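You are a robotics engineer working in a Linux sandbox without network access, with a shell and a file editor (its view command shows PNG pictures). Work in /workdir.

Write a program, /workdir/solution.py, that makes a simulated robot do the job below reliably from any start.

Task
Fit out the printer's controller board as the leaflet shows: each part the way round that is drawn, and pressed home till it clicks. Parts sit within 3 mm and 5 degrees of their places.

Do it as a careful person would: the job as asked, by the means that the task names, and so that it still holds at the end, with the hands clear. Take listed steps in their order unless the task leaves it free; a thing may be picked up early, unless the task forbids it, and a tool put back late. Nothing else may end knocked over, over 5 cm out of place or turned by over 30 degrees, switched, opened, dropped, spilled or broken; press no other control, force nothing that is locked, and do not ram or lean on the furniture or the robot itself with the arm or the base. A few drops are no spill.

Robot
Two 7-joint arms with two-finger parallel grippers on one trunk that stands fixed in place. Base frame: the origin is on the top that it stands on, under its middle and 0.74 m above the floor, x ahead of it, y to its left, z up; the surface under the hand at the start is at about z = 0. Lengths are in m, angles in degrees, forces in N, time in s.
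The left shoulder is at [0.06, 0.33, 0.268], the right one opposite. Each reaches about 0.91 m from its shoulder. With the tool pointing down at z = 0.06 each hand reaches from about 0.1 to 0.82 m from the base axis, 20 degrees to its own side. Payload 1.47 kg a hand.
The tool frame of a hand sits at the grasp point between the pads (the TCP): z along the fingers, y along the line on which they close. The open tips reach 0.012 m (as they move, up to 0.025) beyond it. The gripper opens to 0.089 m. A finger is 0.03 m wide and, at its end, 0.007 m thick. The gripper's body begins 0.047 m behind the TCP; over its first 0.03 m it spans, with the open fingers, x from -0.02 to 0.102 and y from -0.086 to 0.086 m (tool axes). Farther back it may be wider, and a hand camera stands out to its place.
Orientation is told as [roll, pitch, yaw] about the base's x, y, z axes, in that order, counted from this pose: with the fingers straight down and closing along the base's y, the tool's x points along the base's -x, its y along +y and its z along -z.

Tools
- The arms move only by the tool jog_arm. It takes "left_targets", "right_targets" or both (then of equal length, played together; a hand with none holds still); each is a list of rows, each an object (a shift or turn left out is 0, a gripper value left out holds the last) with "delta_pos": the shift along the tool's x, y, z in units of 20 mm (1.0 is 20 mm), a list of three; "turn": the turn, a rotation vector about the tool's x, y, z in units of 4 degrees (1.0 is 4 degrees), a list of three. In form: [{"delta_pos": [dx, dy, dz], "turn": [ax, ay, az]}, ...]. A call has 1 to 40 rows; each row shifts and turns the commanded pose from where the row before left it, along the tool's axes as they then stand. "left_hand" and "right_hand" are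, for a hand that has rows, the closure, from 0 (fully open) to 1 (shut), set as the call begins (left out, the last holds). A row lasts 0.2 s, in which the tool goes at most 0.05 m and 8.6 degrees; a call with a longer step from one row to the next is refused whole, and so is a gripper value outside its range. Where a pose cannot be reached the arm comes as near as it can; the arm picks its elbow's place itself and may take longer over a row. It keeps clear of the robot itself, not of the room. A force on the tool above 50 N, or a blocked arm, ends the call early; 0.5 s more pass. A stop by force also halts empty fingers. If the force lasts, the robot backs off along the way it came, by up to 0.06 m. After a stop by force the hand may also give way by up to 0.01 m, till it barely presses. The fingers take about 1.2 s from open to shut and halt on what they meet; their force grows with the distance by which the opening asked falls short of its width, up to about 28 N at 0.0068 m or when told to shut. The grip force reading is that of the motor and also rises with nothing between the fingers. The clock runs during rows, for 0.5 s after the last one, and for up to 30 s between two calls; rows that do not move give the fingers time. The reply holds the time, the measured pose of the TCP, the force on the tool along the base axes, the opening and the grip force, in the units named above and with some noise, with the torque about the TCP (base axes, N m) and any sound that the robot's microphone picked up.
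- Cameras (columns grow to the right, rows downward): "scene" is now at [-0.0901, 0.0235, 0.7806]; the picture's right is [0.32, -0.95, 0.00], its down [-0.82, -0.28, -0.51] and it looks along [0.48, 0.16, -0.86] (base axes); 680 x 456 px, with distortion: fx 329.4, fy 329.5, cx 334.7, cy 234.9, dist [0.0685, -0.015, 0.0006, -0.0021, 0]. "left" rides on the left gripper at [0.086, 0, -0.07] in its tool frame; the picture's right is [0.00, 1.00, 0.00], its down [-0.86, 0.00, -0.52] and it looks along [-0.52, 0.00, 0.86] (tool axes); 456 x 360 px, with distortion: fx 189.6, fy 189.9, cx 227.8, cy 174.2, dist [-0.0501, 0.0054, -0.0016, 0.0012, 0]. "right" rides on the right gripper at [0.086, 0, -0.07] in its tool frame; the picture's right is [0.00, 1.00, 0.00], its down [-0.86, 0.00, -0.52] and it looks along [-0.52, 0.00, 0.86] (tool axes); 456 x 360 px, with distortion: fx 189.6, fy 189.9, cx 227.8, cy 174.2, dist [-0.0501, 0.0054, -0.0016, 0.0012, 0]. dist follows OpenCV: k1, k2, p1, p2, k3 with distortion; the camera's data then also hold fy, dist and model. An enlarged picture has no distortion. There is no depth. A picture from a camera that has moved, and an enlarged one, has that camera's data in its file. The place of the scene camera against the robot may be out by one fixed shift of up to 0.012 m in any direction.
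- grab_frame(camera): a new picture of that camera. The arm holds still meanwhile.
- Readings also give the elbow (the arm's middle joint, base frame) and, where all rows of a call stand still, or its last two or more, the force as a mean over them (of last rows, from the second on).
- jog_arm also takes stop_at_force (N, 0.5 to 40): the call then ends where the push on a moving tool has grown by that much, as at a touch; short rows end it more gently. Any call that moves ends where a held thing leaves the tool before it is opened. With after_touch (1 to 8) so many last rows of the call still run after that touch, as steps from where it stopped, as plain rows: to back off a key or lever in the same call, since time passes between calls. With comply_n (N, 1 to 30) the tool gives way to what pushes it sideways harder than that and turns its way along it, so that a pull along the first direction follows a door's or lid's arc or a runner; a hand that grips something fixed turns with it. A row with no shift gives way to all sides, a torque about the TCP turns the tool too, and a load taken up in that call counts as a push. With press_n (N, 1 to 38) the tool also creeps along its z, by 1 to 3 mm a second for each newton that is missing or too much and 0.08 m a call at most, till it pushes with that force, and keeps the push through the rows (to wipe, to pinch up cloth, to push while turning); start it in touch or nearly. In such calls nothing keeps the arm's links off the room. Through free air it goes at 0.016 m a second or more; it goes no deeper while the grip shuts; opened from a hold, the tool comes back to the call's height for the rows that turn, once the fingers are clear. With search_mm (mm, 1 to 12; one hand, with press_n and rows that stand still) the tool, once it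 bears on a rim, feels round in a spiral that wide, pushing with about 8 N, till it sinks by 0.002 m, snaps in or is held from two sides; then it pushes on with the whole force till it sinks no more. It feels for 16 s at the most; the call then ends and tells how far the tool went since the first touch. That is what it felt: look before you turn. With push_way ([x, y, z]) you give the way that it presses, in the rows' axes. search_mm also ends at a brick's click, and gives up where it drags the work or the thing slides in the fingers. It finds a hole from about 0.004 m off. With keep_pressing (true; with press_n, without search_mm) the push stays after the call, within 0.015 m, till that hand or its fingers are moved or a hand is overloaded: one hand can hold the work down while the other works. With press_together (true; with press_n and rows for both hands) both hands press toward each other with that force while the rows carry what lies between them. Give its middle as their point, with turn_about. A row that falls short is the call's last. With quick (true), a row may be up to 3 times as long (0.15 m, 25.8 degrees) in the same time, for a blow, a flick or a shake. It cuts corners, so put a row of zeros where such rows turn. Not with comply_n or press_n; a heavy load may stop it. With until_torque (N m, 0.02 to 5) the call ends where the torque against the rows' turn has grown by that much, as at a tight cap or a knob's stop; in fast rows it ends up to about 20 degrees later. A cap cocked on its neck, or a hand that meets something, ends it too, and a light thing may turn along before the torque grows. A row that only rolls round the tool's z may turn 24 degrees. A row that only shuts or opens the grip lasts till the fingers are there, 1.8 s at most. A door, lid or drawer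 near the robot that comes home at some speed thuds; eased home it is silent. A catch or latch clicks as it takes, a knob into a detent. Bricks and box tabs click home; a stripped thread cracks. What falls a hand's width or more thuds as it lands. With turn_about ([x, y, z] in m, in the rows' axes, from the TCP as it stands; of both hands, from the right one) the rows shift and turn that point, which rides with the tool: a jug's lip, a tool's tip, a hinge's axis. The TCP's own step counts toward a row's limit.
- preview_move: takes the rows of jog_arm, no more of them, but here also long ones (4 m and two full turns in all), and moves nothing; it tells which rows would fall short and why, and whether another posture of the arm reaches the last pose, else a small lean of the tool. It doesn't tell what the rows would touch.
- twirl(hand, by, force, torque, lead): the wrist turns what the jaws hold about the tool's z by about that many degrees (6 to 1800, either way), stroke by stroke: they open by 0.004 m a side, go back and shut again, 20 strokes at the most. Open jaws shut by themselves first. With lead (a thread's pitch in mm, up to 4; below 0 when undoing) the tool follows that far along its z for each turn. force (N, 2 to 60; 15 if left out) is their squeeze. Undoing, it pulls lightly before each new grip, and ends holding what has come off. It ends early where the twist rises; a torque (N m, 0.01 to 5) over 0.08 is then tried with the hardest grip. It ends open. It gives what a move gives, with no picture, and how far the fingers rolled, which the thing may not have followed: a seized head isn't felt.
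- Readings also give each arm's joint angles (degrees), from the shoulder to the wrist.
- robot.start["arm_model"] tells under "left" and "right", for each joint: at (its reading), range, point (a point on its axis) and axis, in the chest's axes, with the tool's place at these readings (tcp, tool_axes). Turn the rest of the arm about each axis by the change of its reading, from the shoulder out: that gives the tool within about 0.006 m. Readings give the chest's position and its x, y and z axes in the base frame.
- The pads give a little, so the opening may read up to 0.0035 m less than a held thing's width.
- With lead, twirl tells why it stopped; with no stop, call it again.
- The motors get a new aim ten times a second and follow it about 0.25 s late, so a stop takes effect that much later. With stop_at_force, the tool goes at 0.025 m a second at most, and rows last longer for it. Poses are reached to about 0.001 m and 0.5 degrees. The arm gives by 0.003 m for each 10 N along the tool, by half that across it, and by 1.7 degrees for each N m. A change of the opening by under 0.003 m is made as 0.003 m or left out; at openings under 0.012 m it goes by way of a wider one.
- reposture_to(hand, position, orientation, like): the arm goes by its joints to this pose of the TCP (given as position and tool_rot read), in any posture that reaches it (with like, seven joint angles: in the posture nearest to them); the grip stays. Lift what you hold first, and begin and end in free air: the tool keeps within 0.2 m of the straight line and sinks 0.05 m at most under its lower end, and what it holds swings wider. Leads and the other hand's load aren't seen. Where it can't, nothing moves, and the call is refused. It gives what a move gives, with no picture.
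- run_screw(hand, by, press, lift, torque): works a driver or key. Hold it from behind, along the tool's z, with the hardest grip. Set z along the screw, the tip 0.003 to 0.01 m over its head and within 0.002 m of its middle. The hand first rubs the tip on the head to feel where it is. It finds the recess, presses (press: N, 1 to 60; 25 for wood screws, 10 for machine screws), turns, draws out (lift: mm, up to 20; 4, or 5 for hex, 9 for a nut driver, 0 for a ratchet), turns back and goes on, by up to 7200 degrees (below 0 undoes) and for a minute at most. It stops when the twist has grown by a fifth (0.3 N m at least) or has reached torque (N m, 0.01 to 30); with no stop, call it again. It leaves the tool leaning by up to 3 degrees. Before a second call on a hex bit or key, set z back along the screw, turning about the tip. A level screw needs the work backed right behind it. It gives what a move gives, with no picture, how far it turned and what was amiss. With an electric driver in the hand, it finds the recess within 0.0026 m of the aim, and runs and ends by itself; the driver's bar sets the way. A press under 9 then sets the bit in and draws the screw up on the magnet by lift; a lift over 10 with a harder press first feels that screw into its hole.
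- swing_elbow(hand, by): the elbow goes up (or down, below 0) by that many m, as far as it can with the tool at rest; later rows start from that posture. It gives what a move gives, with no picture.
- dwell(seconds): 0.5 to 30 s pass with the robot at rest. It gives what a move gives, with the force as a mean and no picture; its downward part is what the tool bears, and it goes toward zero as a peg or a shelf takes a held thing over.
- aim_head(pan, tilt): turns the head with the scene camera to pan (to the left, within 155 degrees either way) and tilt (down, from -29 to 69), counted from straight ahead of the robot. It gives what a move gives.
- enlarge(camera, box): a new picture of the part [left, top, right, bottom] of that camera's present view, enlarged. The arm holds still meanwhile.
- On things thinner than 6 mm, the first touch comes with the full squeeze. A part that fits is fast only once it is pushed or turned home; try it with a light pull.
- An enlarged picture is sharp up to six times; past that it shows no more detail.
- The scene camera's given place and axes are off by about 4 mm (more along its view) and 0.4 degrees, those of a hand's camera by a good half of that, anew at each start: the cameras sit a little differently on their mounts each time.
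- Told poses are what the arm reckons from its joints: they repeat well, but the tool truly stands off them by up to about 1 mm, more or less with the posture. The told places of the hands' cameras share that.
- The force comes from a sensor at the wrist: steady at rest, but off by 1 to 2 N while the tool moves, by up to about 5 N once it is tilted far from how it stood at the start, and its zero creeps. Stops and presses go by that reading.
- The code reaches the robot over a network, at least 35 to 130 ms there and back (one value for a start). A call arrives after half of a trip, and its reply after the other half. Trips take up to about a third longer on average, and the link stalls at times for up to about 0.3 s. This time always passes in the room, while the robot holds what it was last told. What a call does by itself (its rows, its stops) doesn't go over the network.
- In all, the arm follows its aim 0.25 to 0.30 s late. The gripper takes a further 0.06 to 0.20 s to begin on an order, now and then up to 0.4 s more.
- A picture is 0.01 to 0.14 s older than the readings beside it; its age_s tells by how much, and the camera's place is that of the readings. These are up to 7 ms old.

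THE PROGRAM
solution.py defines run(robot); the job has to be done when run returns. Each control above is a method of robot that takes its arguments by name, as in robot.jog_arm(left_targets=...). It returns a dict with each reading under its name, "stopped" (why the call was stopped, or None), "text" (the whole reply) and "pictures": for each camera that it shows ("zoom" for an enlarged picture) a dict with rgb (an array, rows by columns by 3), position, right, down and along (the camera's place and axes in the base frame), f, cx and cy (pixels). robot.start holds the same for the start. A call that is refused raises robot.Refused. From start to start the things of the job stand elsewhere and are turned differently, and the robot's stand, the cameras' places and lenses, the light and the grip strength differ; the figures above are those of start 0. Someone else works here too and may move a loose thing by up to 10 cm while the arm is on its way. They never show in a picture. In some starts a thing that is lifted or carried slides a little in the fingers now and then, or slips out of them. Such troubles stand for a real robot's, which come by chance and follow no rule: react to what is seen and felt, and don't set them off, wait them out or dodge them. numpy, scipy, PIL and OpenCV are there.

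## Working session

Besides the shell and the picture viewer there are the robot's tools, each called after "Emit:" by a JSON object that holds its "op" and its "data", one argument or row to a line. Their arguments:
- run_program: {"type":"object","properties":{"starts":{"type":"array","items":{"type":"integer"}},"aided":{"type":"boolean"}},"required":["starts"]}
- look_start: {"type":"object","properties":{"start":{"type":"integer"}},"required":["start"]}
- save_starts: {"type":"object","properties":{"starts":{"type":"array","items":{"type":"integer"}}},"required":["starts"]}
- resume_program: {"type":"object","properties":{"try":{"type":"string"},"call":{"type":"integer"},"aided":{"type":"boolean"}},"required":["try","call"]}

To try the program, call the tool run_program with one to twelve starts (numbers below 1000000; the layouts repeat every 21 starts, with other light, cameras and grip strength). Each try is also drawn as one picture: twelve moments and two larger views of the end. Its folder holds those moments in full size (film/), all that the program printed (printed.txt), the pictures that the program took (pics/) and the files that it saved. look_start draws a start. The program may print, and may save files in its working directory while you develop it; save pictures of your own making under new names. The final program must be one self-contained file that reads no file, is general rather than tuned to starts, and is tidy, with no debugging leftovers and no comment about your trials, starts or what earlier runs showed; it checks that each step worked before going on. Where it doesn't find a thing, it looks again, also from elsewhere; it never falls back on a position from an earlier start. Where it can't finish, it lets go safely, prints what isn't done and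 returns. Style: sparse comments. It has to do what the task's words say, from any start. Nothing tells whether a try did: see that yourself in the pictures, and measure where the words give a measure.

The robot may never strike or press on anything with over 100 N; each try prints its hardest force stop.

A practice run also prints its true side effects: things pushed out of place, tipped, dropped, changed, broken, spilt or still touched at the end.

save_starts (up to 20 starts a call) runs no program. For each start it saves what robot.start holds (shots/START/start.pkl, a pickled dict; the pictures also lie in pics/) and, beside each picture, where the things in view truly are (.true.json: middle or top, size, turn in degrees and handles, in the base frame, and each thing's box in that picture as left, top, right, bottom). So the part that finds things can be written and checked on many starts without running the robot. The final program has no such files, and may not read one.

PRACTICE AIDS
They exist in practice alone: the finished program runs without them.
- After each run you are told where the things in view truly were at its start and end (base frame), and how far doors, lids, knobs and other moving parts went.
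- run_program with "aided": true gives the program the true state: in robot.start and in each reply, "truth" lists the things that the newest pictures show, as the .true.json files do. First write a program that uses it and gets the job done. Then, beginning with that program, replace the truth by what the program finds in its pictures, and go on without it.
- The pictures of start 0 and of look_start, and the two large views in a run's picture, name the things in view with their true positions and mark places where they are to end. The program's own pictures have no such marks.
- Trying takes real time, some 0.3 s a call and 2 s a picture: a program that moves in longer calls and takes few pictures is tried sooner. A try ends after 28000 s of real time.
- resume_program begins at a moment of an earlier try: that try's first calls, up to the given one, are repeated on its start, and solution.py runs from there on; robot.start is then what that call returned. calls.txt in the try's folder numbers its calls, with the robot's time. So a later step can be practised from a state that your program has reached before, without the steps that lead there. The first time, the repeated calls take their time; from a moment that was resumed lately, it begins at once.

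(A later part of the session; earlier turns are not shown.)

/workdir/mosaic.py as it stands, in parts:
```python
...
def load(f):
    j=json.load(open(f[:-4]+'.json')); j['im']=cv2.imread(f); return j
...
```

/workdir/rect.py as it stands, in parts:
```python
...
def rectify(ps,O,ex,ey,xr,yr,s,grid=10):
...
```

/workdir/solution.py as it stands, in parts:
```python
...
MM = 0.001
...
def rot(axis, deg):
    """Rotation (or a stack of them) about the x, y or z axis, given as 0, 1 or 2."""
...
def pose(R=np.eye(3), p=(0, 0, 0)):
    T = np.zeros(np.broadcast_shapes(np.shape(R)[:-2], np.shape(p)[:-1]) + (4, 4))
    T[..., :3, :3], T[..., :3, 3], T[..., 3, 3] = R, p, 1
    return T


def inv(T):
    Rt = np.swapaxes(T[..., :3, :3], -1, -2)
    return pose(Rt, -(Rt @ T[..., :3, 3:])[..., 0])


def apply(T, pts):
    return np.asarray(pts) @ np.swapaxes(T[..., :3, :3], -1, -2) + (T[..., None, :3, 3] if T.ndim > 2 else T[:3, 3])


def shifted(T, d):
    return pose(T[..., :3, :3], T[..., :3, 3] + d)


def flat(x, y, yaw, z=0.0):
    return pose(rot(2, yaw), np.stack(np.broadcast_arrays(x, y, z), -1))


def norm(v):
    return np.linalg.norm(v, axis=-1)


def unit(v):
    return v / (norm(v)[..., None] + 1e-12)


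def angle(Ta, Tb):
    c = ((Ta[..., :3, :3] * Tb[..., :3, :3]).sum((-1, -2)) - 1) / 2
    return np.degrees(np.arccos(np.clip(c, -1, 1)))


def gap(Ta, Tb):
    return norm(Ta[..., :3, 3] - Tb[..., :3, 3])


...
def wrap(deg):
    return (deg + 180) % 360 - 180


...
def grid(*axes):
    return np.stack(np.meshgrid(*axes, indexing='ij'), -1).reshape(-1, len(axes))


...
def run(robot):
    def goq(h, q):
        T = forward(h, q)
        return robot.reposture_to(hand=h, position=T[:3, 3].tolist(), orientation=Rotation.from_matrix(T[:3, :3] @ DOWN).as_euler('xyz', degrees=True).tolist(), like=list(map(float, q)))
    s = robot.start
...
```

View /workdir/tmp/m0.jpg

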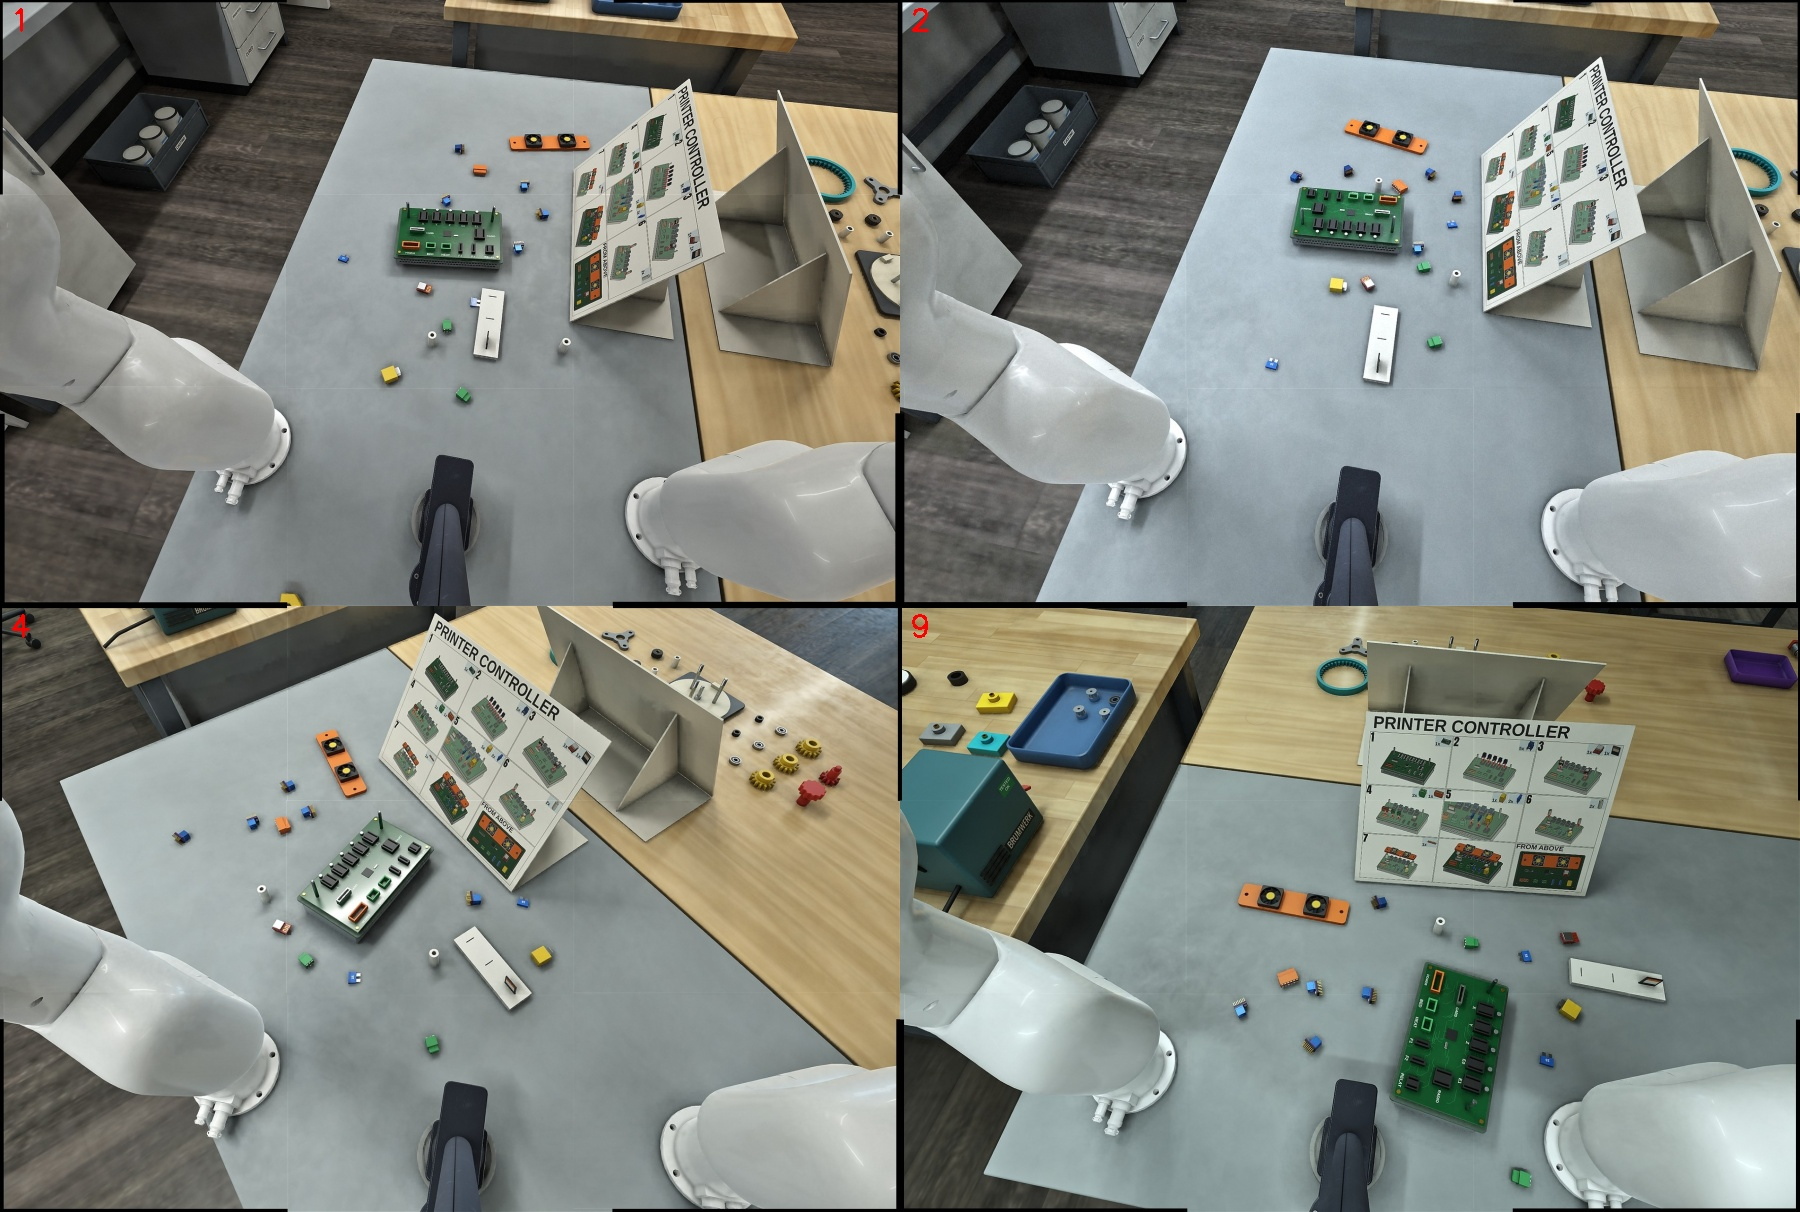

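View /workdir/tmp/m1.jpg

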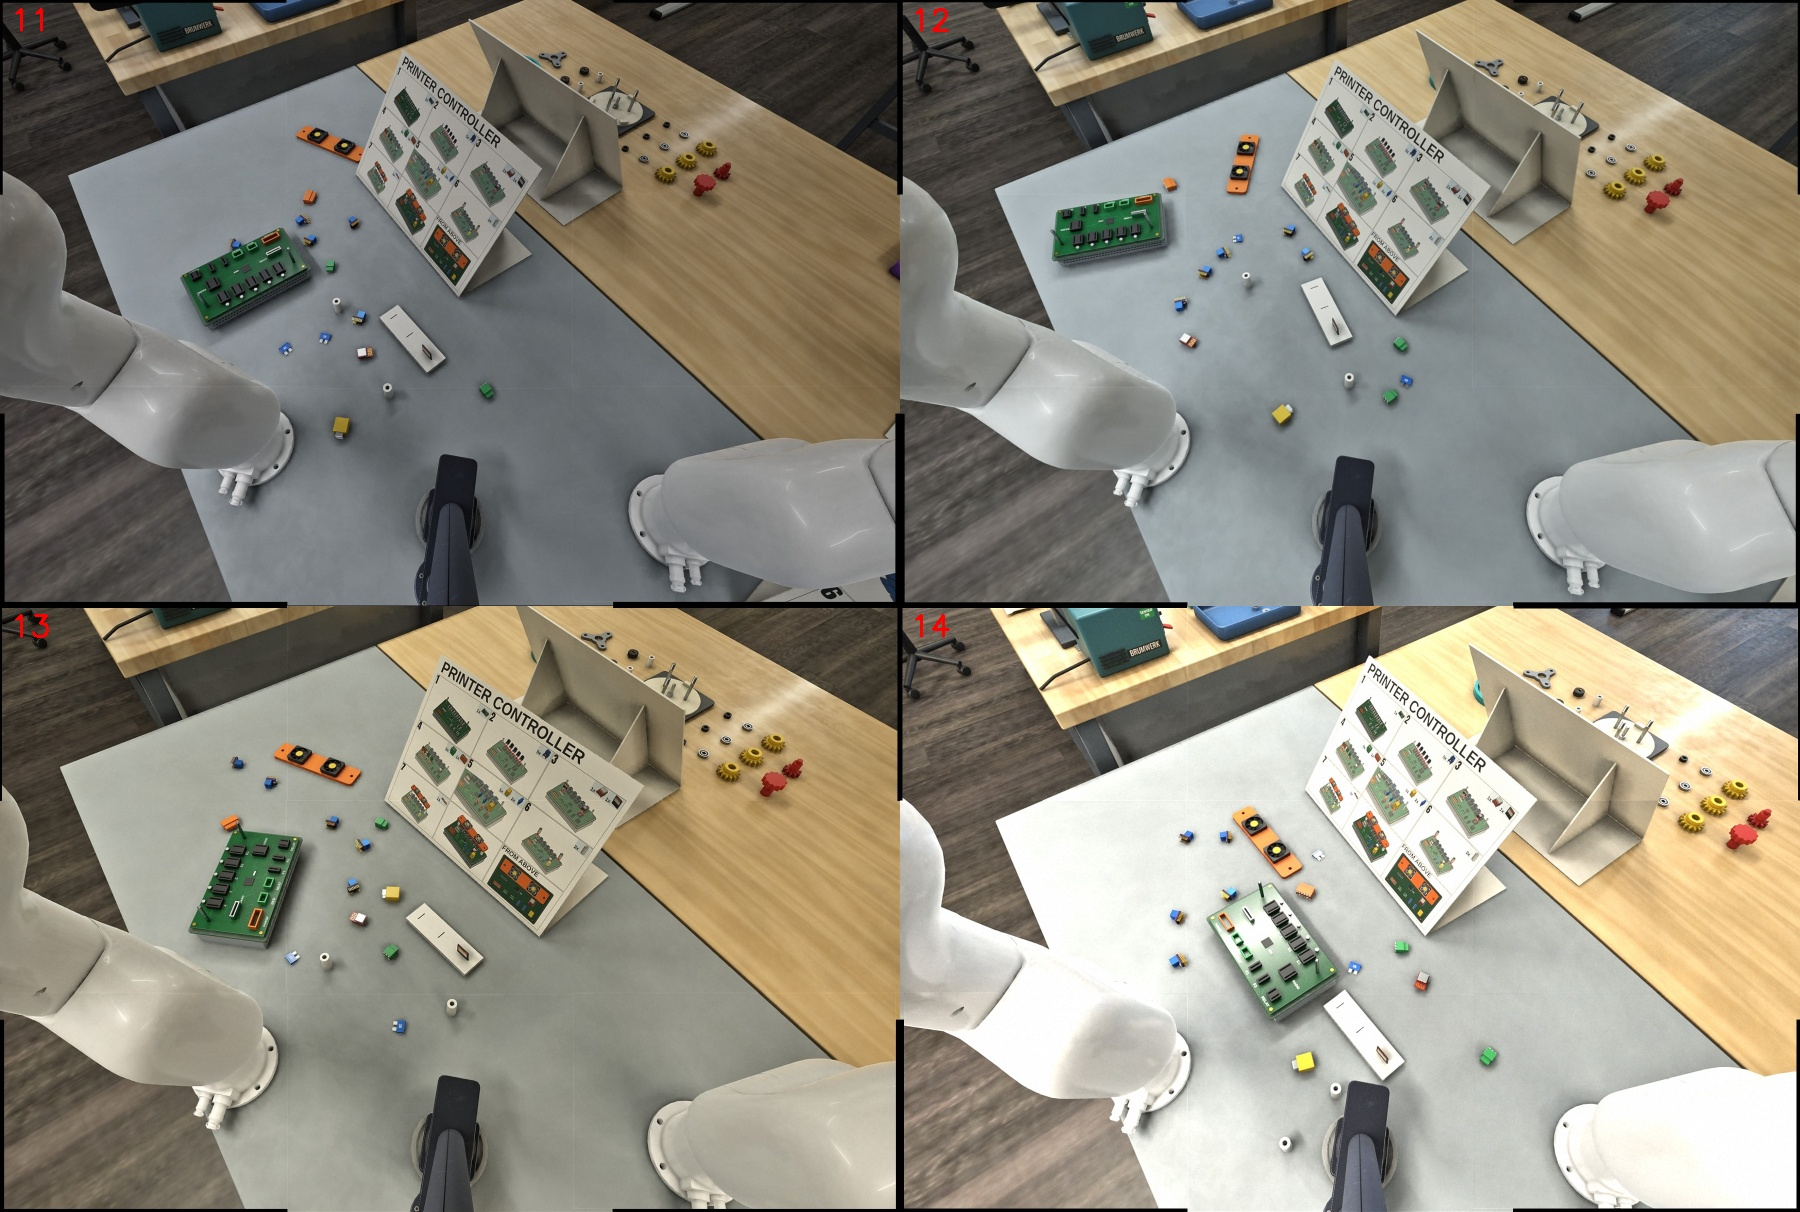

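```bash
cd /workdir && python -c "
import pickle
o=pickle.load(open('runs/012_start1/o.pkl','rb'))
t=o[0]['truth']; print(type(t), list(t.keys()) if isinstance(t,dict) else len(t))
for x in (t if isinstance(t,list) else t['scene']): print(x)
print(o[0].keys()); print(o[0]['text'][:300])
"
```

```text
<class 'list'> 16
{'name': 'controller board', 'centre': [0.525, 0.075, 0.044], 'size': [0.22, 0.134, 0.088], 'yaw': -84.0, 'tilt': 0, 'foot_top_z': [0.0, 0.088]}
{'name': 'pillar', 'centre': [0.29, 0.07, 0.018], 'size': [0.015, 0.014, 0.036], 'yaw': -55.0, 'tilt': 0, 'foot_top_z': [0.0, 0.036]}
{'name': 'pillar', 'centre': [0.319, -0.168, 0.018], 'size': [0.015, 0.014, 0.036], 'yaw': -101.0, 'tilt': 0, 'foot_top_z': [0.0, 0.036]}
{'name': 'yellow relay', 'centre': [0.215, 0.13, 0.008], 'size': [0.016, 0.023, 0.031], 'yaw': -57.0, 'tilt': 90, 'foot_top_z': [0.0, 0.016]}
{'name': 'motor driver', 'centre': [0.539, -0.073, 0.008], 'size': [0.015, 0.02, 0.023], 'yaw': -165.0, 'tilt': 93, 'foot_top_z': [-0.001, 0.016]}
{'name': 'motor driver', 'centre': [0.819, 0.092, 0.008], 'size': [0.015, 0.02, 0.023], 'yaw': 101.0, 'tilt': 93, 'foot_top_z': [-0.001, 0.016]}
{'name': 'wide terminal', 'centre': [0.755, 0.035, 0.007], 'size': [0.031, 0.014, 0.022], 'yaw': 94.0, 'tilt': 90, 'foot_top_z': [0.0, 0.014]}
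{'name': 'motor driver', 'centre': [0.645, 0.098, 0.008], 'size': [0.015, 0.02, 0.023], 'yaw': -139.0, 'tilt': 93, 'foot_top_z': [-0.001, 0.016]}
{'name': 'motor driver', 'centre': [0.642, -0.117, 0.008], 'size': [0.015, 0.02, 0.023], 'yaw': -71.0, 'tilt': 93, 'foot_top_z': [-0.001, 0.016]}
{'name': 'blue fuse', 'centre': [0.451, 0.285, 0.002], 'size': [0.005, 0.019, 0.019], 'yaw': -13.0, 'tilt': 86, 'foot_top_z': [-0.001, 0.006]}
{'name': 'blue fuse', 'centre': [0.391, 0.002, 0.002], 'size': [0.005, 0.019, 0.019], 'yaw': -87.0, 'tilt': 86, 'foot_top_z': [-0.001, 0.006]}
{'name': 'radio module', 'centre': [0.403, 0.105, 0.008], 'size': [0.018, 0.028, 0.015], 'yaw': -8.0, 'tilt': 0, 'foot_top_z': [0.0, 0.015]}
{'name': 'motor driver', 'centre': [0.722, -0.075, 0.008], 'size': [0.015, 0.02, 0.023], 'yaw': -166.0, 'tilt': 93, 'foot_top_z': [-0.001, 0.016]}
{'name': 'narrow terminal', 'centre': [0.329, 0.048, 0.007], 'size': [0.016, 0.014, 0.022], 'yaw': -79.0, 'tilt': 90, 'foot_top_z': [0.0, 0.014]}
{'name': 'narrow terminal', 'centre': [0.2, -0.001, 0.007], 'size': [0.016, 0.014, 0.022], 'yaw': 149.0, 'tilt': 90, 'foot_top_z': [0.0, 0.014]}
{'name': 'memory card', 'centre': [0.304, -0.029, 0.02], 'size': [0.024, 0.002, 0.032], 'yaw': 180.0, 'tilt': 3, 'foot_top_z': [0.004, 0.036]}
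dict_keys(['stopped', 'text', 'taken', 'truth', 'pictures'])
taken
```

```bash
cd /workdir && python -c "
import pickle,cv2,numpy as np
z=pickle.load(open('runs/007_start1/zooms.pkl','rb'))
ims=[]
for i in (36,37,38,39,41,42,44,45,47,48,50,53):
    im=z[i]['rgb'][...,::-1]; h,w=im.shape[:2]; ims.append(np.ascontiguousarray(im[h//2-160:h//2+160,w//2-170:w//2+170]))
cv2.imwrite('tmp/a.jpg',np.vstack([np.hstack(ims[i:i+4]) for i in (0,4,8)]),[1,92])
"
```

```text
(no output)
```

View /workdir/tmp/a.jpg

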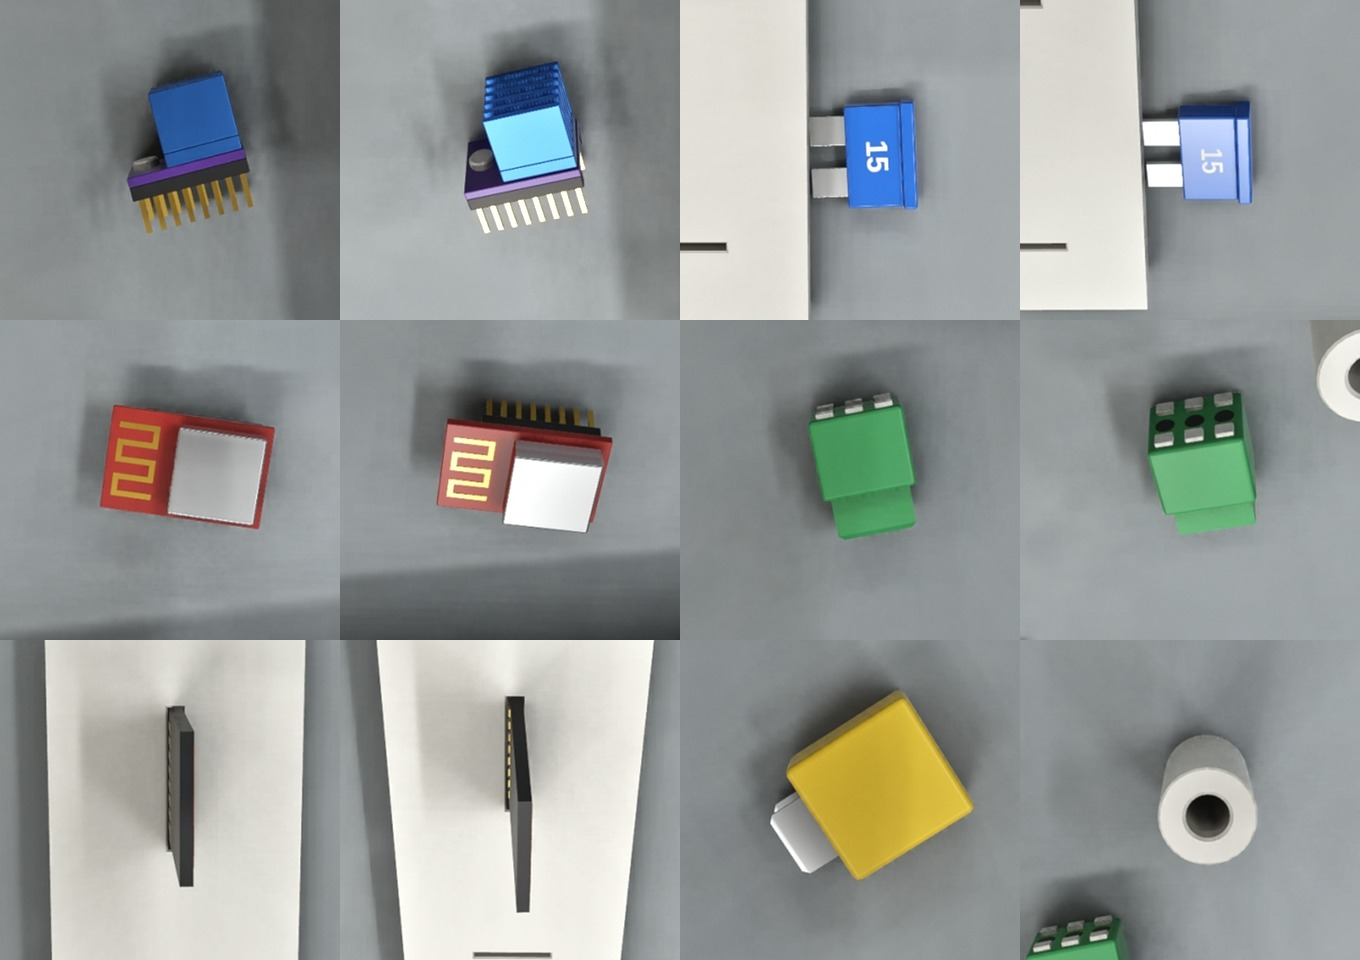

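```bash
cd /workdir
cat > src/c_shapes.py <<'E'


# ---------------------------------------------------------------- shapes (given in mm)

HUES = {'blue': (214, 24), 'green': (138, 28), 'orange': (21, 12), 'yellow': (47, 12), 'red': (2, 14),
        'purple': (265, 28), 'gold': (42, 16)}
COLOURS = list(HUES) + ['black', 'white', 'metal']


def span(v):
    return v if isinstance(v, tuple) else (-v / 2, v / 2)


def box(colour, x, y, z, at=(0, 0), bevel=0.0):
    """A box; each extent is a centred size or (low, high). One without thickness is a marking."""
    lo, hi = np.array([span(x), span(y), span(z)], float).T + (*at, 0)
    return colour, lo * MM, hi * MM, bevel * MM


def disc(colour, width, z, at=(0, 0)):
    return box(colour, width, width, z, at)[:3] + (None,)


def spaced(lo, hi, step):
    n = max(1, int(round((hi - lo) / step)))
    return lo + (np.arange(n) + 0.5) * (hi - lo) / n


def box_samples(lo, hi, bevel, step):
    """Edge points (place, direction, the two normals, bevel, smooth) and surface points (place, normal, area)."""
    E, edges, faces = np.eye(3), [], []
    thin = np.flatnonzero(hi == lo)
    for a, b, c in ((0, 1, 2), (1, 2, 0), (2, 0, 1)):
        for s, t in itertools.product((-1, 1), repeat=2):
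            n, m = s * E[b], t * E[c]
            if len(thin):
                facing = E[thin[0]] * np.sign(lo[thin[0]])
                if facing @ (n + m) <= 0:
                    continue
            base = (lo + hi) / 2 + (n + m) * ((hi - lo) / 2 - bevel)
            if hi[a] - lo[a] > step / 2:
                for u in spaced(lo[a] + bevel, hi[a] - bevel, step):
                    edges.append([*np.where(E[a], u, base), *E[a], *(facing if len(thin) else n),
                                  *(facing if len(thin) else m), bevel, 0])
        us, vs = spaced(lo[b], hi[b], 1.5 * step), spaced(lo[c], hi[c], 1.5 * step)
        area = (hi - lo)[b] * (hi - lo)[c] / len(us) / len(vs)
        for s, w in ((-1, lo[a]), (1, hi[a])):
            if area and not (len(thin) and s * w < 0):
                faces += [[*(w * E[a] + u * E[b] + v * E[c]), *(s * E[a]), area] for u in us for v in vs]
    return edges, faces


def disc_samples(lo, hi, step):
    r, mid, edges, faces = (hi - lo)[0] / 2, (lo + hi) / 2 * (1, 1, 0), [], []
    n = max(10, int(2 * np.pi * r / step))
    tall = hi[2] > lo[2]
    heights = spaced(lo[2], hi[2], 1.5 * step)
    for R in rot(2, np.arange(n) * 360 / n):
        out, rim = R[:, 0], mid + r * R[:, 0]
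        edges.append([*(rim + hi[2] * Z), *R[:, 1], *(out if tall else Z), *Z, 0, 0])
        if tall:
            edges.append([*(rim + lo[2] * Z), *R[:, 1], *out, *-Z, 0, 0])
            edges += [[*(mid + h * Z), *Z, *(rot(2, 180 / n) @ out), *(rot(2, -180 / n) @ out), r, 1] for h in heights]
            faces += [[*(rim + h * Z), *out, 2 * np.pi * r * (hi - lo)[2] / n / len(heights)] for h in heights]
    spots = grid(*[spaced(-r, r, min(1.5 * step, r))] * 2, [0])
    spots = spots[norm(spots) < r]
    for s, h in ((1, hi[2]), (-1, lo[2]))[:1 + tall]:
        faces += [[*(mid + p + h * Z), *(s * Z), np.pi * r * r / len(spots)] for p in spots]
    return edges, faces


class Shape:
    """A thing as boxes and discs, with points along its edges and over its surface."""

    def __init__(self, step, *solids):
        self.step = step * MM
        edges, faces, bounds = [], [], []
        for i, (colour, lo, hi, bevel) in enumerate(solids):
            e, f = disc_samples(lo, hi, self.step) if bevel is None else box_samples(lo, hi, bevel, self.step)
            edges += [row + [i] for row in e]
            faces += [row + [COLOURS.index(colour), i] for row in f]
            trim = (hi - lo) * (0.07, 0.07, 0) if bevel is None else 0.3 * bevel
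            bounds.append((lo + trim, hi - trim + 1e-9))
        self.edges, self.faces, self.bounds = np.array(edges), np.array(faces), np.array(bounds)
        self.lo, self.hi = np.min([s[1] for s in solids], 0), np.max([s[2] for s in solids], 0)
        self.middle, self.radius = (self.lo + self.hi) / 2, norm(self.hi - self.lo) / 2

    def hides(self, pts, eye, own=None):
        """Which points (own axes) lie behind one of the solids, seen from the eye."""
        ray = (eye - pts + 1e-12)[:, None]
        a, b = (self.bounds[:, 0] - pts[:, None]) / ray, (self.bounds[:, 1] - pts[:, None]) / ray
        near, far = np.minimum(a, b), np.maximum(a, b)
        near = np.maximum(np.maximum(near[..., 0], near[..., 1]), np.maximum(near[..., 2], 0))
        hit = near <= np.minimum(np.minimum(far[..., 0], far[..., 1]), np.minimum(far[..., 2], 1))
        if own is not None:
            hit[np.arange(len(pts)), own.astype(int)] = False
        return hit.any(1)

    def outline(self, eye):
        """The edge points that the eye sees, and their directions."""
        e = self.edges
        view = unit(eye - e[:, :3])
        a, b = (e[:, 6:9] * view).sum(1), (e[:, 9:12] * view).sum(1)
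        keep = np.where(e[:, 13] > 0, a * b < 0, np.maximum(a, b) > 0.05)
        e, view, rim = e[keep], view[keep], (a * b < 0)[keep]
        out, side = unit(e[:, 6:9] + e[:, 9:12]), unit(np.cross(e[:, 3:6], view))
        pts = e[:, :3] + e[:, 12:13] * np.where(rim[:, None], side * np.sign((side * out).sum(1))[:, None], out)
        keep = ~self.hides(pts + 3e-5 * out, eye, e[:, 14])
        return pts[keep], e[keep, 3:6]

    def surface(self, eye):
        """The surface points that the eye sees, their apparent areas and colours."""
        f = self.faces
        facing = (f[:, 3:6] * unit(eye - f[:, :3])).sum(1)
        f, facing = f[facing > 0.05], facing[facing > 0.05]
        keep = ~self.hides(f[:, :3] + 1e-5 * f[:, 3:6], eye, f[:, 8])
        return f[keep, :3], (f[:, 6] * facing)[keep], f[keep, 7].astype(int)
E
cat > src/e_vision.py <<'E'


# ---------------------------------------------------------------- vision

def ramp(v, lo, hi):
    return np.clip((v - lo) / (hi - lo), 0, 1)


class Picture:
    """A pinhole picture, with the things that may block the view in it."""

    def __init__(self, rgb, f, centre, T, blockers=()):
        self.rgb, self.f, self.centre, self.T, self.blockers = rgb, f, np.array(centre, float), T, list(blockers)
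        self.eye, self.size, self.cues = T[:3, 3], np.array(rgb.shape[1::-1]), None

    def project(self, pts):
        c = (pts - self.eye) @ self.T[:3, :3]
        return c[..., :2] / np.maximum(c[..., 2:], 1e-3) * self.f + self.centre

    def ground(self, uv, z=0.0):
        ray = np.concatenate([(uv - self.centre) / self.f, np.ones_like(uv[..., :1])], -1) @ self.T[:3, :3].T
        return self.eye + ray * (z - self.eye[2]) / np.minimum(ray[..., 2:], -1e-3)

    def pixel(self, point):
        """The size of a pixel at that point."""
        return max((point - self.eye) @ self.T[:3, 2], 0.02) / self.f

    def framed(self, pts, border=1):
        uv = self.project(pts)
        return ((uv > border) & (uv < self.size - 1 - border)).all(-1)

    def shows(self, pts):
        keep = self.framed(pts)
        for shape, T in self.blockers:
            local = apply(inv(T), np.vstack([pts[keep], self.eye]))
            keep[keep] = ~shape.hides(local[:-1], local[-1])
        return keep

    def window(self, point, reach, pixel):
        """The surroundings of a point, at no finer a scale than the given pixel size."""
        half = 1.25 * reach / self.pixel(point) + 4
        lo = np.clip(self.project(point) - half, 0, self.size - 8).astype(int)
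        hi = np.clip(self.project(point) + half, lo + 8, self.size).astype(int)
        k = min(1.0, self.pixel(point) / pixel)
        k = max(k, 6 / (hi - lo).min())
        rgb = cv2.resize(self.rgb[lo[1]:hi[1], lo[0]:hi[0]], None, fx=k, fy=k, interpolation=cv2.INTER_AREA)
        ray = unit(point - self.eye)
        near = []
        for shape, T in self.blockers:
            d = apply(T, shape.middle) - self.eye
            if norm(d - ray * np.clip(d @ ray, 0, norm(point - self.eye))) < shape.radius + 1.5 * reach:
                near.append((shape, T))
        return Picture(rgb, self.f * k, (self.centre - lo + 0.5) * k - 0.5, self.T, near)

    def tints(self):
        """How much each pixel speaks for each colour, from -1 to 1."""
        rgb = self.rgb.astype(np.float32)
        top, low = rgb.max(2), rgb.min(2)
        plain = rgb[(top - low < 0.2 * top) & (top > 60)]
        grey = np.median(plain, 0) if len(plain) > 0.15 * top.size else np.full(3, 130, np.float32)
        rgb = rgb * (grey.mean() / grey)
        hue, sat, top = cv2.split(cv2.cvtColor(rgb, cv2.COLOR_RGB2HSV))
        vivid, light = ramp(sat * top / (top + 25), 0.08, 0.28), top / grey.mean()
        out = [2 * vivid * ramp(np.abs(wrap(hue - h)), 1.5 * w, 0.7 * w) - 1 for h, w in HUES.values()]
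        out.append(2 * ramp(light, 0.75, 0.45) * ramp(sat * top, 45, 22) - 1)
        bright = min(1.25, 250 / grey.mean())
        out.append((1 - vivid) * (ramp(light, 1.02, max(bright, 1.1)) + 0.9) - 0.9 - 0.8 * ramp(light, 0.6, 0.35))
        out.append(0.6 * ramp(np.abs(np.log(light + 1e-3)), 0.12, 0.4) * (1 - vivid) - 0.8 * vivid)
        return np.array(out, np.float32)

    def evidence(self):
        """The colour maps, then maps of the edges that run in each of eight directions."""
        if self.cues is None:
            soft = cv2.GaussianBlur(self.rgb.astype(np.float32), (0, 0), 0.6)
            gx, gy = cv2.Sobel(soft, -1, 1, 0) / 8, cv2.Sobel(soft, -1, 0, 1) / 8
            level = 0.035 * cv2.blur(soft.max(2), (5, 5)) + 2.5
            edges = []
            for a in np.arange(8) * np.pi / 8:
                across, along = norm(gx * np.cos(a) + gy * np.sin(a)), norm(gy * np.cos(a) - gx * np.sin(a))
                g = np.maximum(across - along, 0) / level
                edges.append(g * g / (1 + g * g))
            edges = [e - 0.7 * cv2.blur(e, (9, 9)) - 0.08 for e in edges]
            self.cues = np.pad(np.concatenate([self.tints(), np.array(edges, np.float32)]), ((0, 0), (1, 1), (1, 1)))
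        return self.cues

    def outline(self, shape, T):
        """The visible edge points of a shape, where they fall in the picture, and the normals there."""
        pts, way = shape.outline(apply(inv(T), self.eye))
        pts, way = apply(T, pts), way @ T[:3, :3].T
        uv = self.project(pts)
        run = (self.project(pts + way * 1e-4) - uv) / 1e-4 * self.pixel(apply(T, shape.middle))
        return pts, uv, unit(run)[:, ::-1] * (1, -1), np.minimum(norm(run), 1)


def rate(pic, shape, T, shifts=np.zeros((1, 3))):
    """How well the picture bears out the shape at T, for each of the shifts, and how much of it is in view."""
    pts, _, normal, length = pic.outline(shape, T)
    spots, area, colour = shape.surface(apply(inv(T), pic.eye))
    way = np.round(np.arctan2(normal[:, 1], normal[:, 0]) / np.pi * 8).astype(int) % 8 + len(COLOURS)
    pts, layer = np.vstack([pts, apply(T, spots)]), np.r_[way, colour]
    weight = np.r_[length * shape.step / shape.radius / 6, area / shape.radius ** 2 / 1.5]
    clear = pic.shows(pts)
    seen = weight[clear].sum() / (weight.sum() + 1e-9)
    if len(shifts) > 1:
        clear |= ~pic.framed(pts)
    cues = pic.evidence()
    R = pic.T[:3, :3].astype(np.float32)
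    c = (np.float32(pts[clear] - pic.eye) @ R).T[:, None] + (np.float32(shifts) @ R).T[:, :, None]
    u, v = (np.clip(c[i] / np.maximum(c[2], 1e-3) * pic.f + (pic.centre[i] + 1.5), 0, pic.size[i] + 1).astype(np.int32)
            for i in (0, 1))
    return cues[layer[clear], v, u] @ weight[clear], seen


def fit(pics, shape, T, spread, slack, prior=None):
    """Pulls the shape's edges onto those in the pictures, from up to slack away.

    spread is a 6 x n basis of the likely errors of the prior pose: shifts and turns about the shape's middle.
    Returns the pose and the share of the visible edges that were found.
    """
    prior = T if prior is None else prior
    found = 0.0
    for shrink in (1, 1, 0.7, 0.5, 0.35, 0.25, 0.25):
        mid = apply(T, shape.middle)
        rows, misses, weights, hits = [], [], [], []
        for pic in pics:
            pts, uv, normal, length = pic.outline(shape, T)
            keep = pic.shows(pts) & (length > 0.3)
            if keep.sum() < 8:
                continue
            pts, uv, normal = pts[keep], uv[keep], normal[keep]
            depth = (pts - pic.eye) @ pic.T[:3, 2]
            width = max(slack * shrink / pic.pixel(mid), 1.0)
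            miss, trust = nearest_edges(pic, uv, normal, width)
            pull = np.c_[normal, -((uv - pic.centre) * normal).sum(1) / pic.f] @ pic.T[:3, :3].T
            rows.append(np.c_[pull, np.cross(pts - mid, pull)] @ spread)
            misses.append(miss * depth / pic.f)
            noise = np.hypot(0.25 * MM, 0.8 * pic.pixel(mid))
            weights.append(trust / (1 + (miss / width * 1.5) ** 2) ** 2 / noise ** 2)
            hits.append((trust > 0.3) & (np.abs(miss) < max(1.0, 0.3 * MM / pic.pixel(mid))))
        if not rows:
            break
        J, miss, w = np.vstack(rows), np.concatenate(misses), np.concatenate(weights)
        off = np.r_[mid - apply(prior, shape.middle), Rotation.from_matrix(T[:3, :3] @ prior[:3, :3].T).as_rotvec()]
        step = spread @ np.linalg.solve((J.T * w) @ J + np.eye(J.shape[1]), (J.T * w) @ miss - np.linalg.pinv(spread) @ off)
        R = Rotation.from_rotvec(step[3:]).as_matrix()
        T = pose(R, mid + step[:3] - R @ mid) @ T
        found = np.concatenate(hits).mean()
    return T, found


def nearest_edges(pic, uv, normal, width):
    """For each point, how far along its normal the likeliest edge lies (pixels), and how clear that is."""
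    t = np.arange(-np.ceil(2 * width) - 2, np.ceil(2 * width) + 2.1, 0.5)
    strip = 0
    for aside in (-1, 0, 1):
        at = np.float32((uv + aside * normal[:, ::-1] * (1, -1))[:, None] + t[:, None] * normal[:, None])
        strip = strip + cv2.remap(pic.rgb, at, None, cv2.INTER_LINEAR, borderMode=cv2.BORDER_REPLICATE) / np.float32(3)
    g = norm(strip[:, 3:] - strip[:, :-3]) / (0.06 * (strip[:, 3:] + strip[:, :-3]).max(2) + 6)
    t = (t[3:] + t[:-3])[1:-1] / 2
    before, peak, after = g[:, :-2], g[:, 1:-1], g[:, 2:]
    clear = peak ** 2 / (1 + peak ** 2) * (peak >= before) * (peak > after)
    pick = np.arange(len(uv)), np.argmax(clear * peak ** 0.3 * np.exp(-0.5 * (t / width) ** 2), 1)
    fine = 0.25 * (after - before)[pick] / np.maximum((2 * peak - before - after)[pick], 1e-6)
    return t[pick[1]] + np.clip(fine, -0.25, 0.25), clear[pick]


def doubt(shift, turn, R=np.eye(3)):
    """A basis for fit: likely shifts (mm) along and turns (degrees) about the axes R."""
    S = np.kron(np.eye(2), R) * np.r_[np.multiply(shift, MM), np.radians(turn)]
    return S[:, norm(S.T) > 0]


def search(pic, shape, guesses, shifts, spread, keep=4):
    """The best pose of a shape among the guesses and their shifts, refined: (rating, pose, share seen)."""
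    mid = apply(guesses[0], shape.middle)
    reach = shape.radius + norm(shifts).max()
    coarse = pic.window(mid, reach, 0.75 * shape.step)
    tried = []
    for T in guesses:
        marks = rate(coarse, shape, T, shifts)[0]
        tried.append((marks.max(), shifted(T, shifts[marks.argmax()])))
    tried.sort(key=lambda t: -t[0])
    starts = []
    for _, T in tried:
        if len(starts) < keep and all(angle(T, S) > 15 or gap(T, S) > shape.radius / 2 for S in starts):
            starts.append(T)
    close, best = pic.window(mid, reach, 0.3 * shape.step), []
    for T in starts:
        T = fit([close], shape, T, spread, shape.step)[0]
        mark, seen = rate(close, shape, T)
        best.append((mark[0], T, seen))
    return max(best, key=lambda t: t[0])
E
cat > src/d_things.py <<'E'


# ---------------------------------------------------------------- the things of the job

def headers(gauge):
    pins = [box('gold', 0.9, 0.9, (0, 6), (x, (i - 3.5) * 2.54)) for x in (-gauge, gauge) for i in range(8)]
    return pins + [box('black', 2.5, 20.3, (6, 8.5), (x, 0)) for x in (-gauge, gauge)]


def terminal(colour, width):
    levers = [box('metal', 3, 3, (21, 22), (x, y)) for x in spaced(0.5 - width / 2, width / 2 - 0.5, 5) for y in (-4.5, 4.5)]
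    return Shape(1.3, box(colour, width - 2.4, 8, (0, 7)), box(colour, width, 14, (7, 21), bevel=0.6), *levers)


SHAPES = {
    'driver': Shape(1.3, *headers(6.35), box('purple', 15.2, 20.3, (8.5, 10.1)), box('blue', 13, (-3.1, 9.9), (10.1, 23)),
                    disc('metal', 4.4, (10.1, 12.3), (0, -6.5))),
    'radio': Shape(1.3, *headers(7.6), box('red', 18, (-17, 11), (8.5, 10.1)), box('metal', 14.5, (-5.5, 9), (10.1, 15))),
    'card': Shape(1.5, box('black', 24, 2.1, (0, 32))),
    'narrow terminal': terminal('green', 16),
    'wide terminal': terminal('orange', 31),
    'relay': Shape(1.5, box('yellow', 16, 23, (7, 31), bevel=1), *[box('metal', 0.8, 12, (0, 7), (x, 0)) for x in (-5, 5)]),
    'fuse': Shape(1.1, box('blue', 4, 18, (6.5, 16.5)), box('blue', 5, 19.1, (16.5, 18.8)),
                  *[box('metal', 0.8, 5.2, (0, 6.5), (0, y)) for y in (-4.6, 4.6)]),
    'pillar': Shape(1.5, disc('white', 14.6, (0, 36)), disc('black', 6.6, (36.05, 36.05))),
}
E
cat > build.py <<'E'
import glob,sys
src=''.join(open(f).read() for f in sorted(glob.glob('/workdir/src/*.py')))
open('/workdir/core.py','w').write(src)
if len(sys.argv)>1:
    extra=''.join(open(f).read() for f in sys.argv[1:] if f!='final')
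    open('/workdir/solution.py','w').write(src+extra)
E
cat > dv.py <<'E'
from core import *
import pickle,time
def mk(p):
    R=Rotation.from_matrix(np.array([p['right'],p['down'],p['along']]).T).as_matrix()
    return Picture(np.ascontiguousarray(p['rgb']),p['f'],(p['cx'],p['cy']),pose(R,p['position']))
def draw(pic,items,centre=None,half=0.022,size=330,text=None):
    if centre is None: centre=apply(items[0][1],items[0][0].middle)
    c=pic.project(centre); k=size/(2*half/pic.pixel(centre))
    M=np.array([[k,0,size/2-k*c[0]],[0,k,size/2-k*c[1]]])
    im=cv2.warpAffine(np.ascontiguousarray(pic.rgb[...,::-1]),M,(size,size),flags=cv2.INTER_CUBIC)
    for sh,T in items:
        pts,uv,n,l=pic.outline(sh,T); ok=pic.shows(pts)
        for p in uv[ok]*k+M[:,2]: cv2.circle(im,tuple(np.round(p*16).astype(int)),12,(255,0,255),-1,cv2.LINE_AA,4)
    if text: cv2.putText(im,text,(3,14),0,0.45,(0,255,255),1,cv2.LINE_AA)
    return im
def sheet(ims,name,cols=4):
    ims=list(ims)
    while len(ims)%cols: ims.append(np.zeros_like(ims[0]))
    cv2.imwrite(name,np.vstack([np.hstack(ims[i:i+cols]) for i in range(0,len(ims),cols)]),[1,90])
E
python build.py && cat > t1.py <<'E'
from dv import *
z=[mk(p) for p in pickle.load(open('runs/007_start1/zooms.pkl','rb'))]
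sets={'driver':((36,37),(0.539,-0.073)),'fuse':((38,39,40),(0.391,0.002)),'radio':((41,42,43),(0.403,0.105)),'narrow terminal':((44,45,46),(0.329,0.048)),'card':((47,48,49),(0.304,-0.029)),'relay':((50,51,52),(0.215,0.13)),'pillar':((53,54,55),(0.29,0.07))}
ims=[]
for k,(ids,xy) in sets.items():
    sh=SHAPES[k]
    Rs=[np.eye(3),rot(1,90),rot(1,-90),rot(0,90),rot(0,-90),rot(0,180)]
    G=[]
    for R in Rs:
        zc=np.abs(R[2])@(sh.hi-sh.lo)/2+(0.004 if k=='card' else 0)
        for yaw in range(0,360,12): G.append(flat(*xy,yaw,zc)@pose(R,-R@sh.middle))
    for i in ids[:2]:
        t=time.time()
        m,T,seen=search(z[i],sh,np.array(G),grid(np.arange(-6,6.1,1.2),np.arange(-6,6.1,1.2),[0])*MM,doubt((3,3,.7),(1.5,1.5,10)))
        T,fo=fit([z[i]],sh,T,doubt((3,3,.7),(1.5,1.5,10)),0.6*MM)
        print(k,i,round(m,2),round(fo,2),(apply(T,sh.middle)*1000).round(1),T[2,:3].round(2),round(time.time()-t,2))
        ims.append(draw(z[i],[(sh,T)],text=f'{k} {m:.2f}'))
sheet(ims,'tmp/a.jpg',5)
E
python t1.py
```

```text
driver 36 2.09 0.98 [537.7 -72.4   8.4] [ 1.    0.   -0.05] 1.12
driver 37 1.72 0.95 [536.3 -72.1   7.8] [ 1.    0.01 -0.02] 1.29
fuse 38 1.57 0.98 [389.7   2.5   3.1] [-1.   -0.02  0.  ] 0.55
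fuse 39 1.26 0.95 [388.6   2.7   2.8] [-1.    0.02  0.03] 1.02
radio 41 1.3 0.98 [401.7 106.3   8.3] [ 0.04 -0.    1.  ] 1.2
radio 42 1.39 0.84 [400.6 106.5   7.4] [ 0.   -0.01  1.  ] 1.02
narrow terminal 44 1.42 0.59 [327.7  49.3   7. ] [-0.01  1.   -0.03] 0.5
narrow terminal 45 1.77 0.91 [325.3  49.4   7.7] [-0.    1.   -0.01] 0.49
card 47 0.3 1.0 [302.7 -27.7  20. ] [-0.01 -0.    1.  ] 0.39
card 48 0.38 0.88 [309.9 -27.8  16.1] [ 1.   -0.05  0.01] 0.4
relay 50 1.45 0.89 [214.  131.6   8.8] [ 1.   -0.   -0.01] 0.47
relay 51 1.88 0.92 [214.2 131.8   6.8] [-1.   -0.02 -0.02] 0.62
pillar 53 0.62 0.98 [289.6  70.8  18.3] [ 0.01 -0.    1.  ] 0.47
pillar 54 0.55 0.87 [287.8  71.2  18.2] [0.01 0.01 1.  ] 0.48
```

View /workdir/tmp/a.jpg

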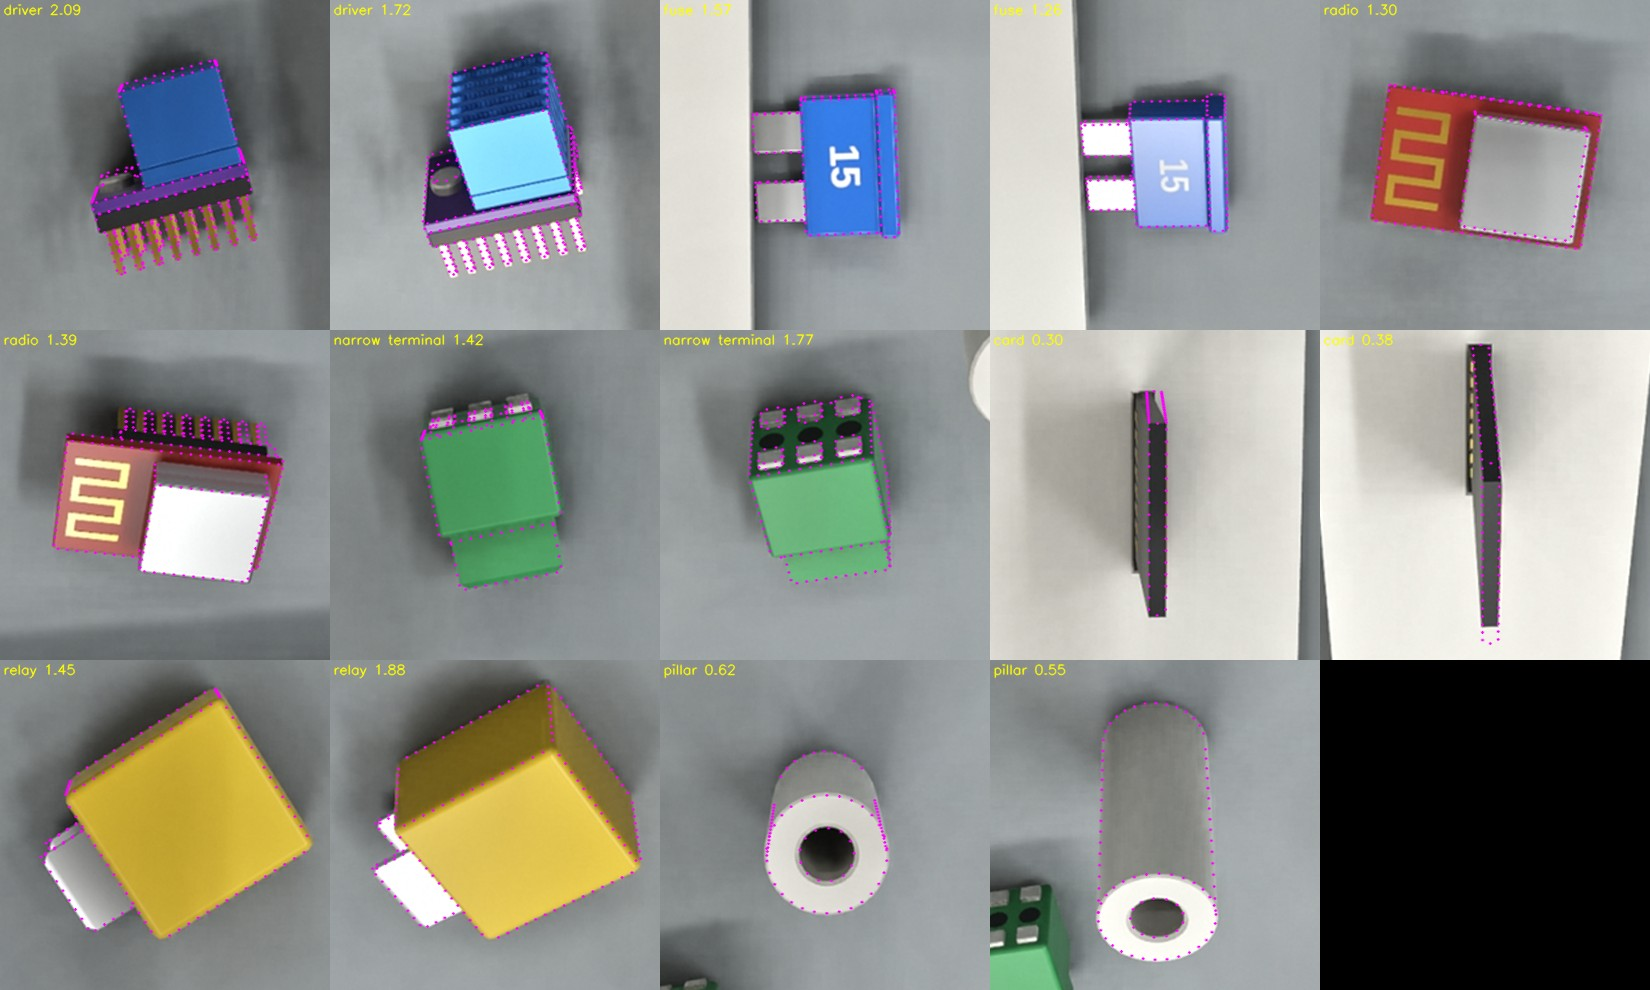

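```bash
cd /workdir && cat > t2.py <<'E'
from dv import *
from rect import rectify
zz=pickle.load(open('runs/007_start1/zooms.pkl','rb'))
for p in zz:
    for k in ('position','right','down','along'): p[k]=np.array(p[k])
T=flat(0.525,0.075,-84,0.049)
a=rectify(zz[12:24],T[:3,3],T[:3,0],T[:3,1],(-120,120),(-80,85),6.5,0)
cv2.imwrite('tmp/a.jpg',a,[1,92])
for i in (0,12,24,5,17,29): print(zz[i]['position'],zz[i]['along'],zz[i]['f'])
E
python t2.py
```

```text
[0.495  0.0719 0.2448] [ 1.421e-01  9.000e-04 -9.899e-01] 1095.4
[0.3554 0.0753 0.2047] [ 0.6611 -0.003  -0.7503] 1099.4
[0.4962 0.1947 0.2246] [ 0.1022 -0.5796 -0.8085] 1117.7
[0.495  0.0717 0.2453] [ 0.143   0.0023 -0.9898] 1117.7
[0.3556 0.0753 0.2046] [ 0.6601 -0.0035 -0.7512] 1122.9
[0.4955 0.1949 0.2237] [ 0.1033 -0.5797 -0.8083] 1126.4
```

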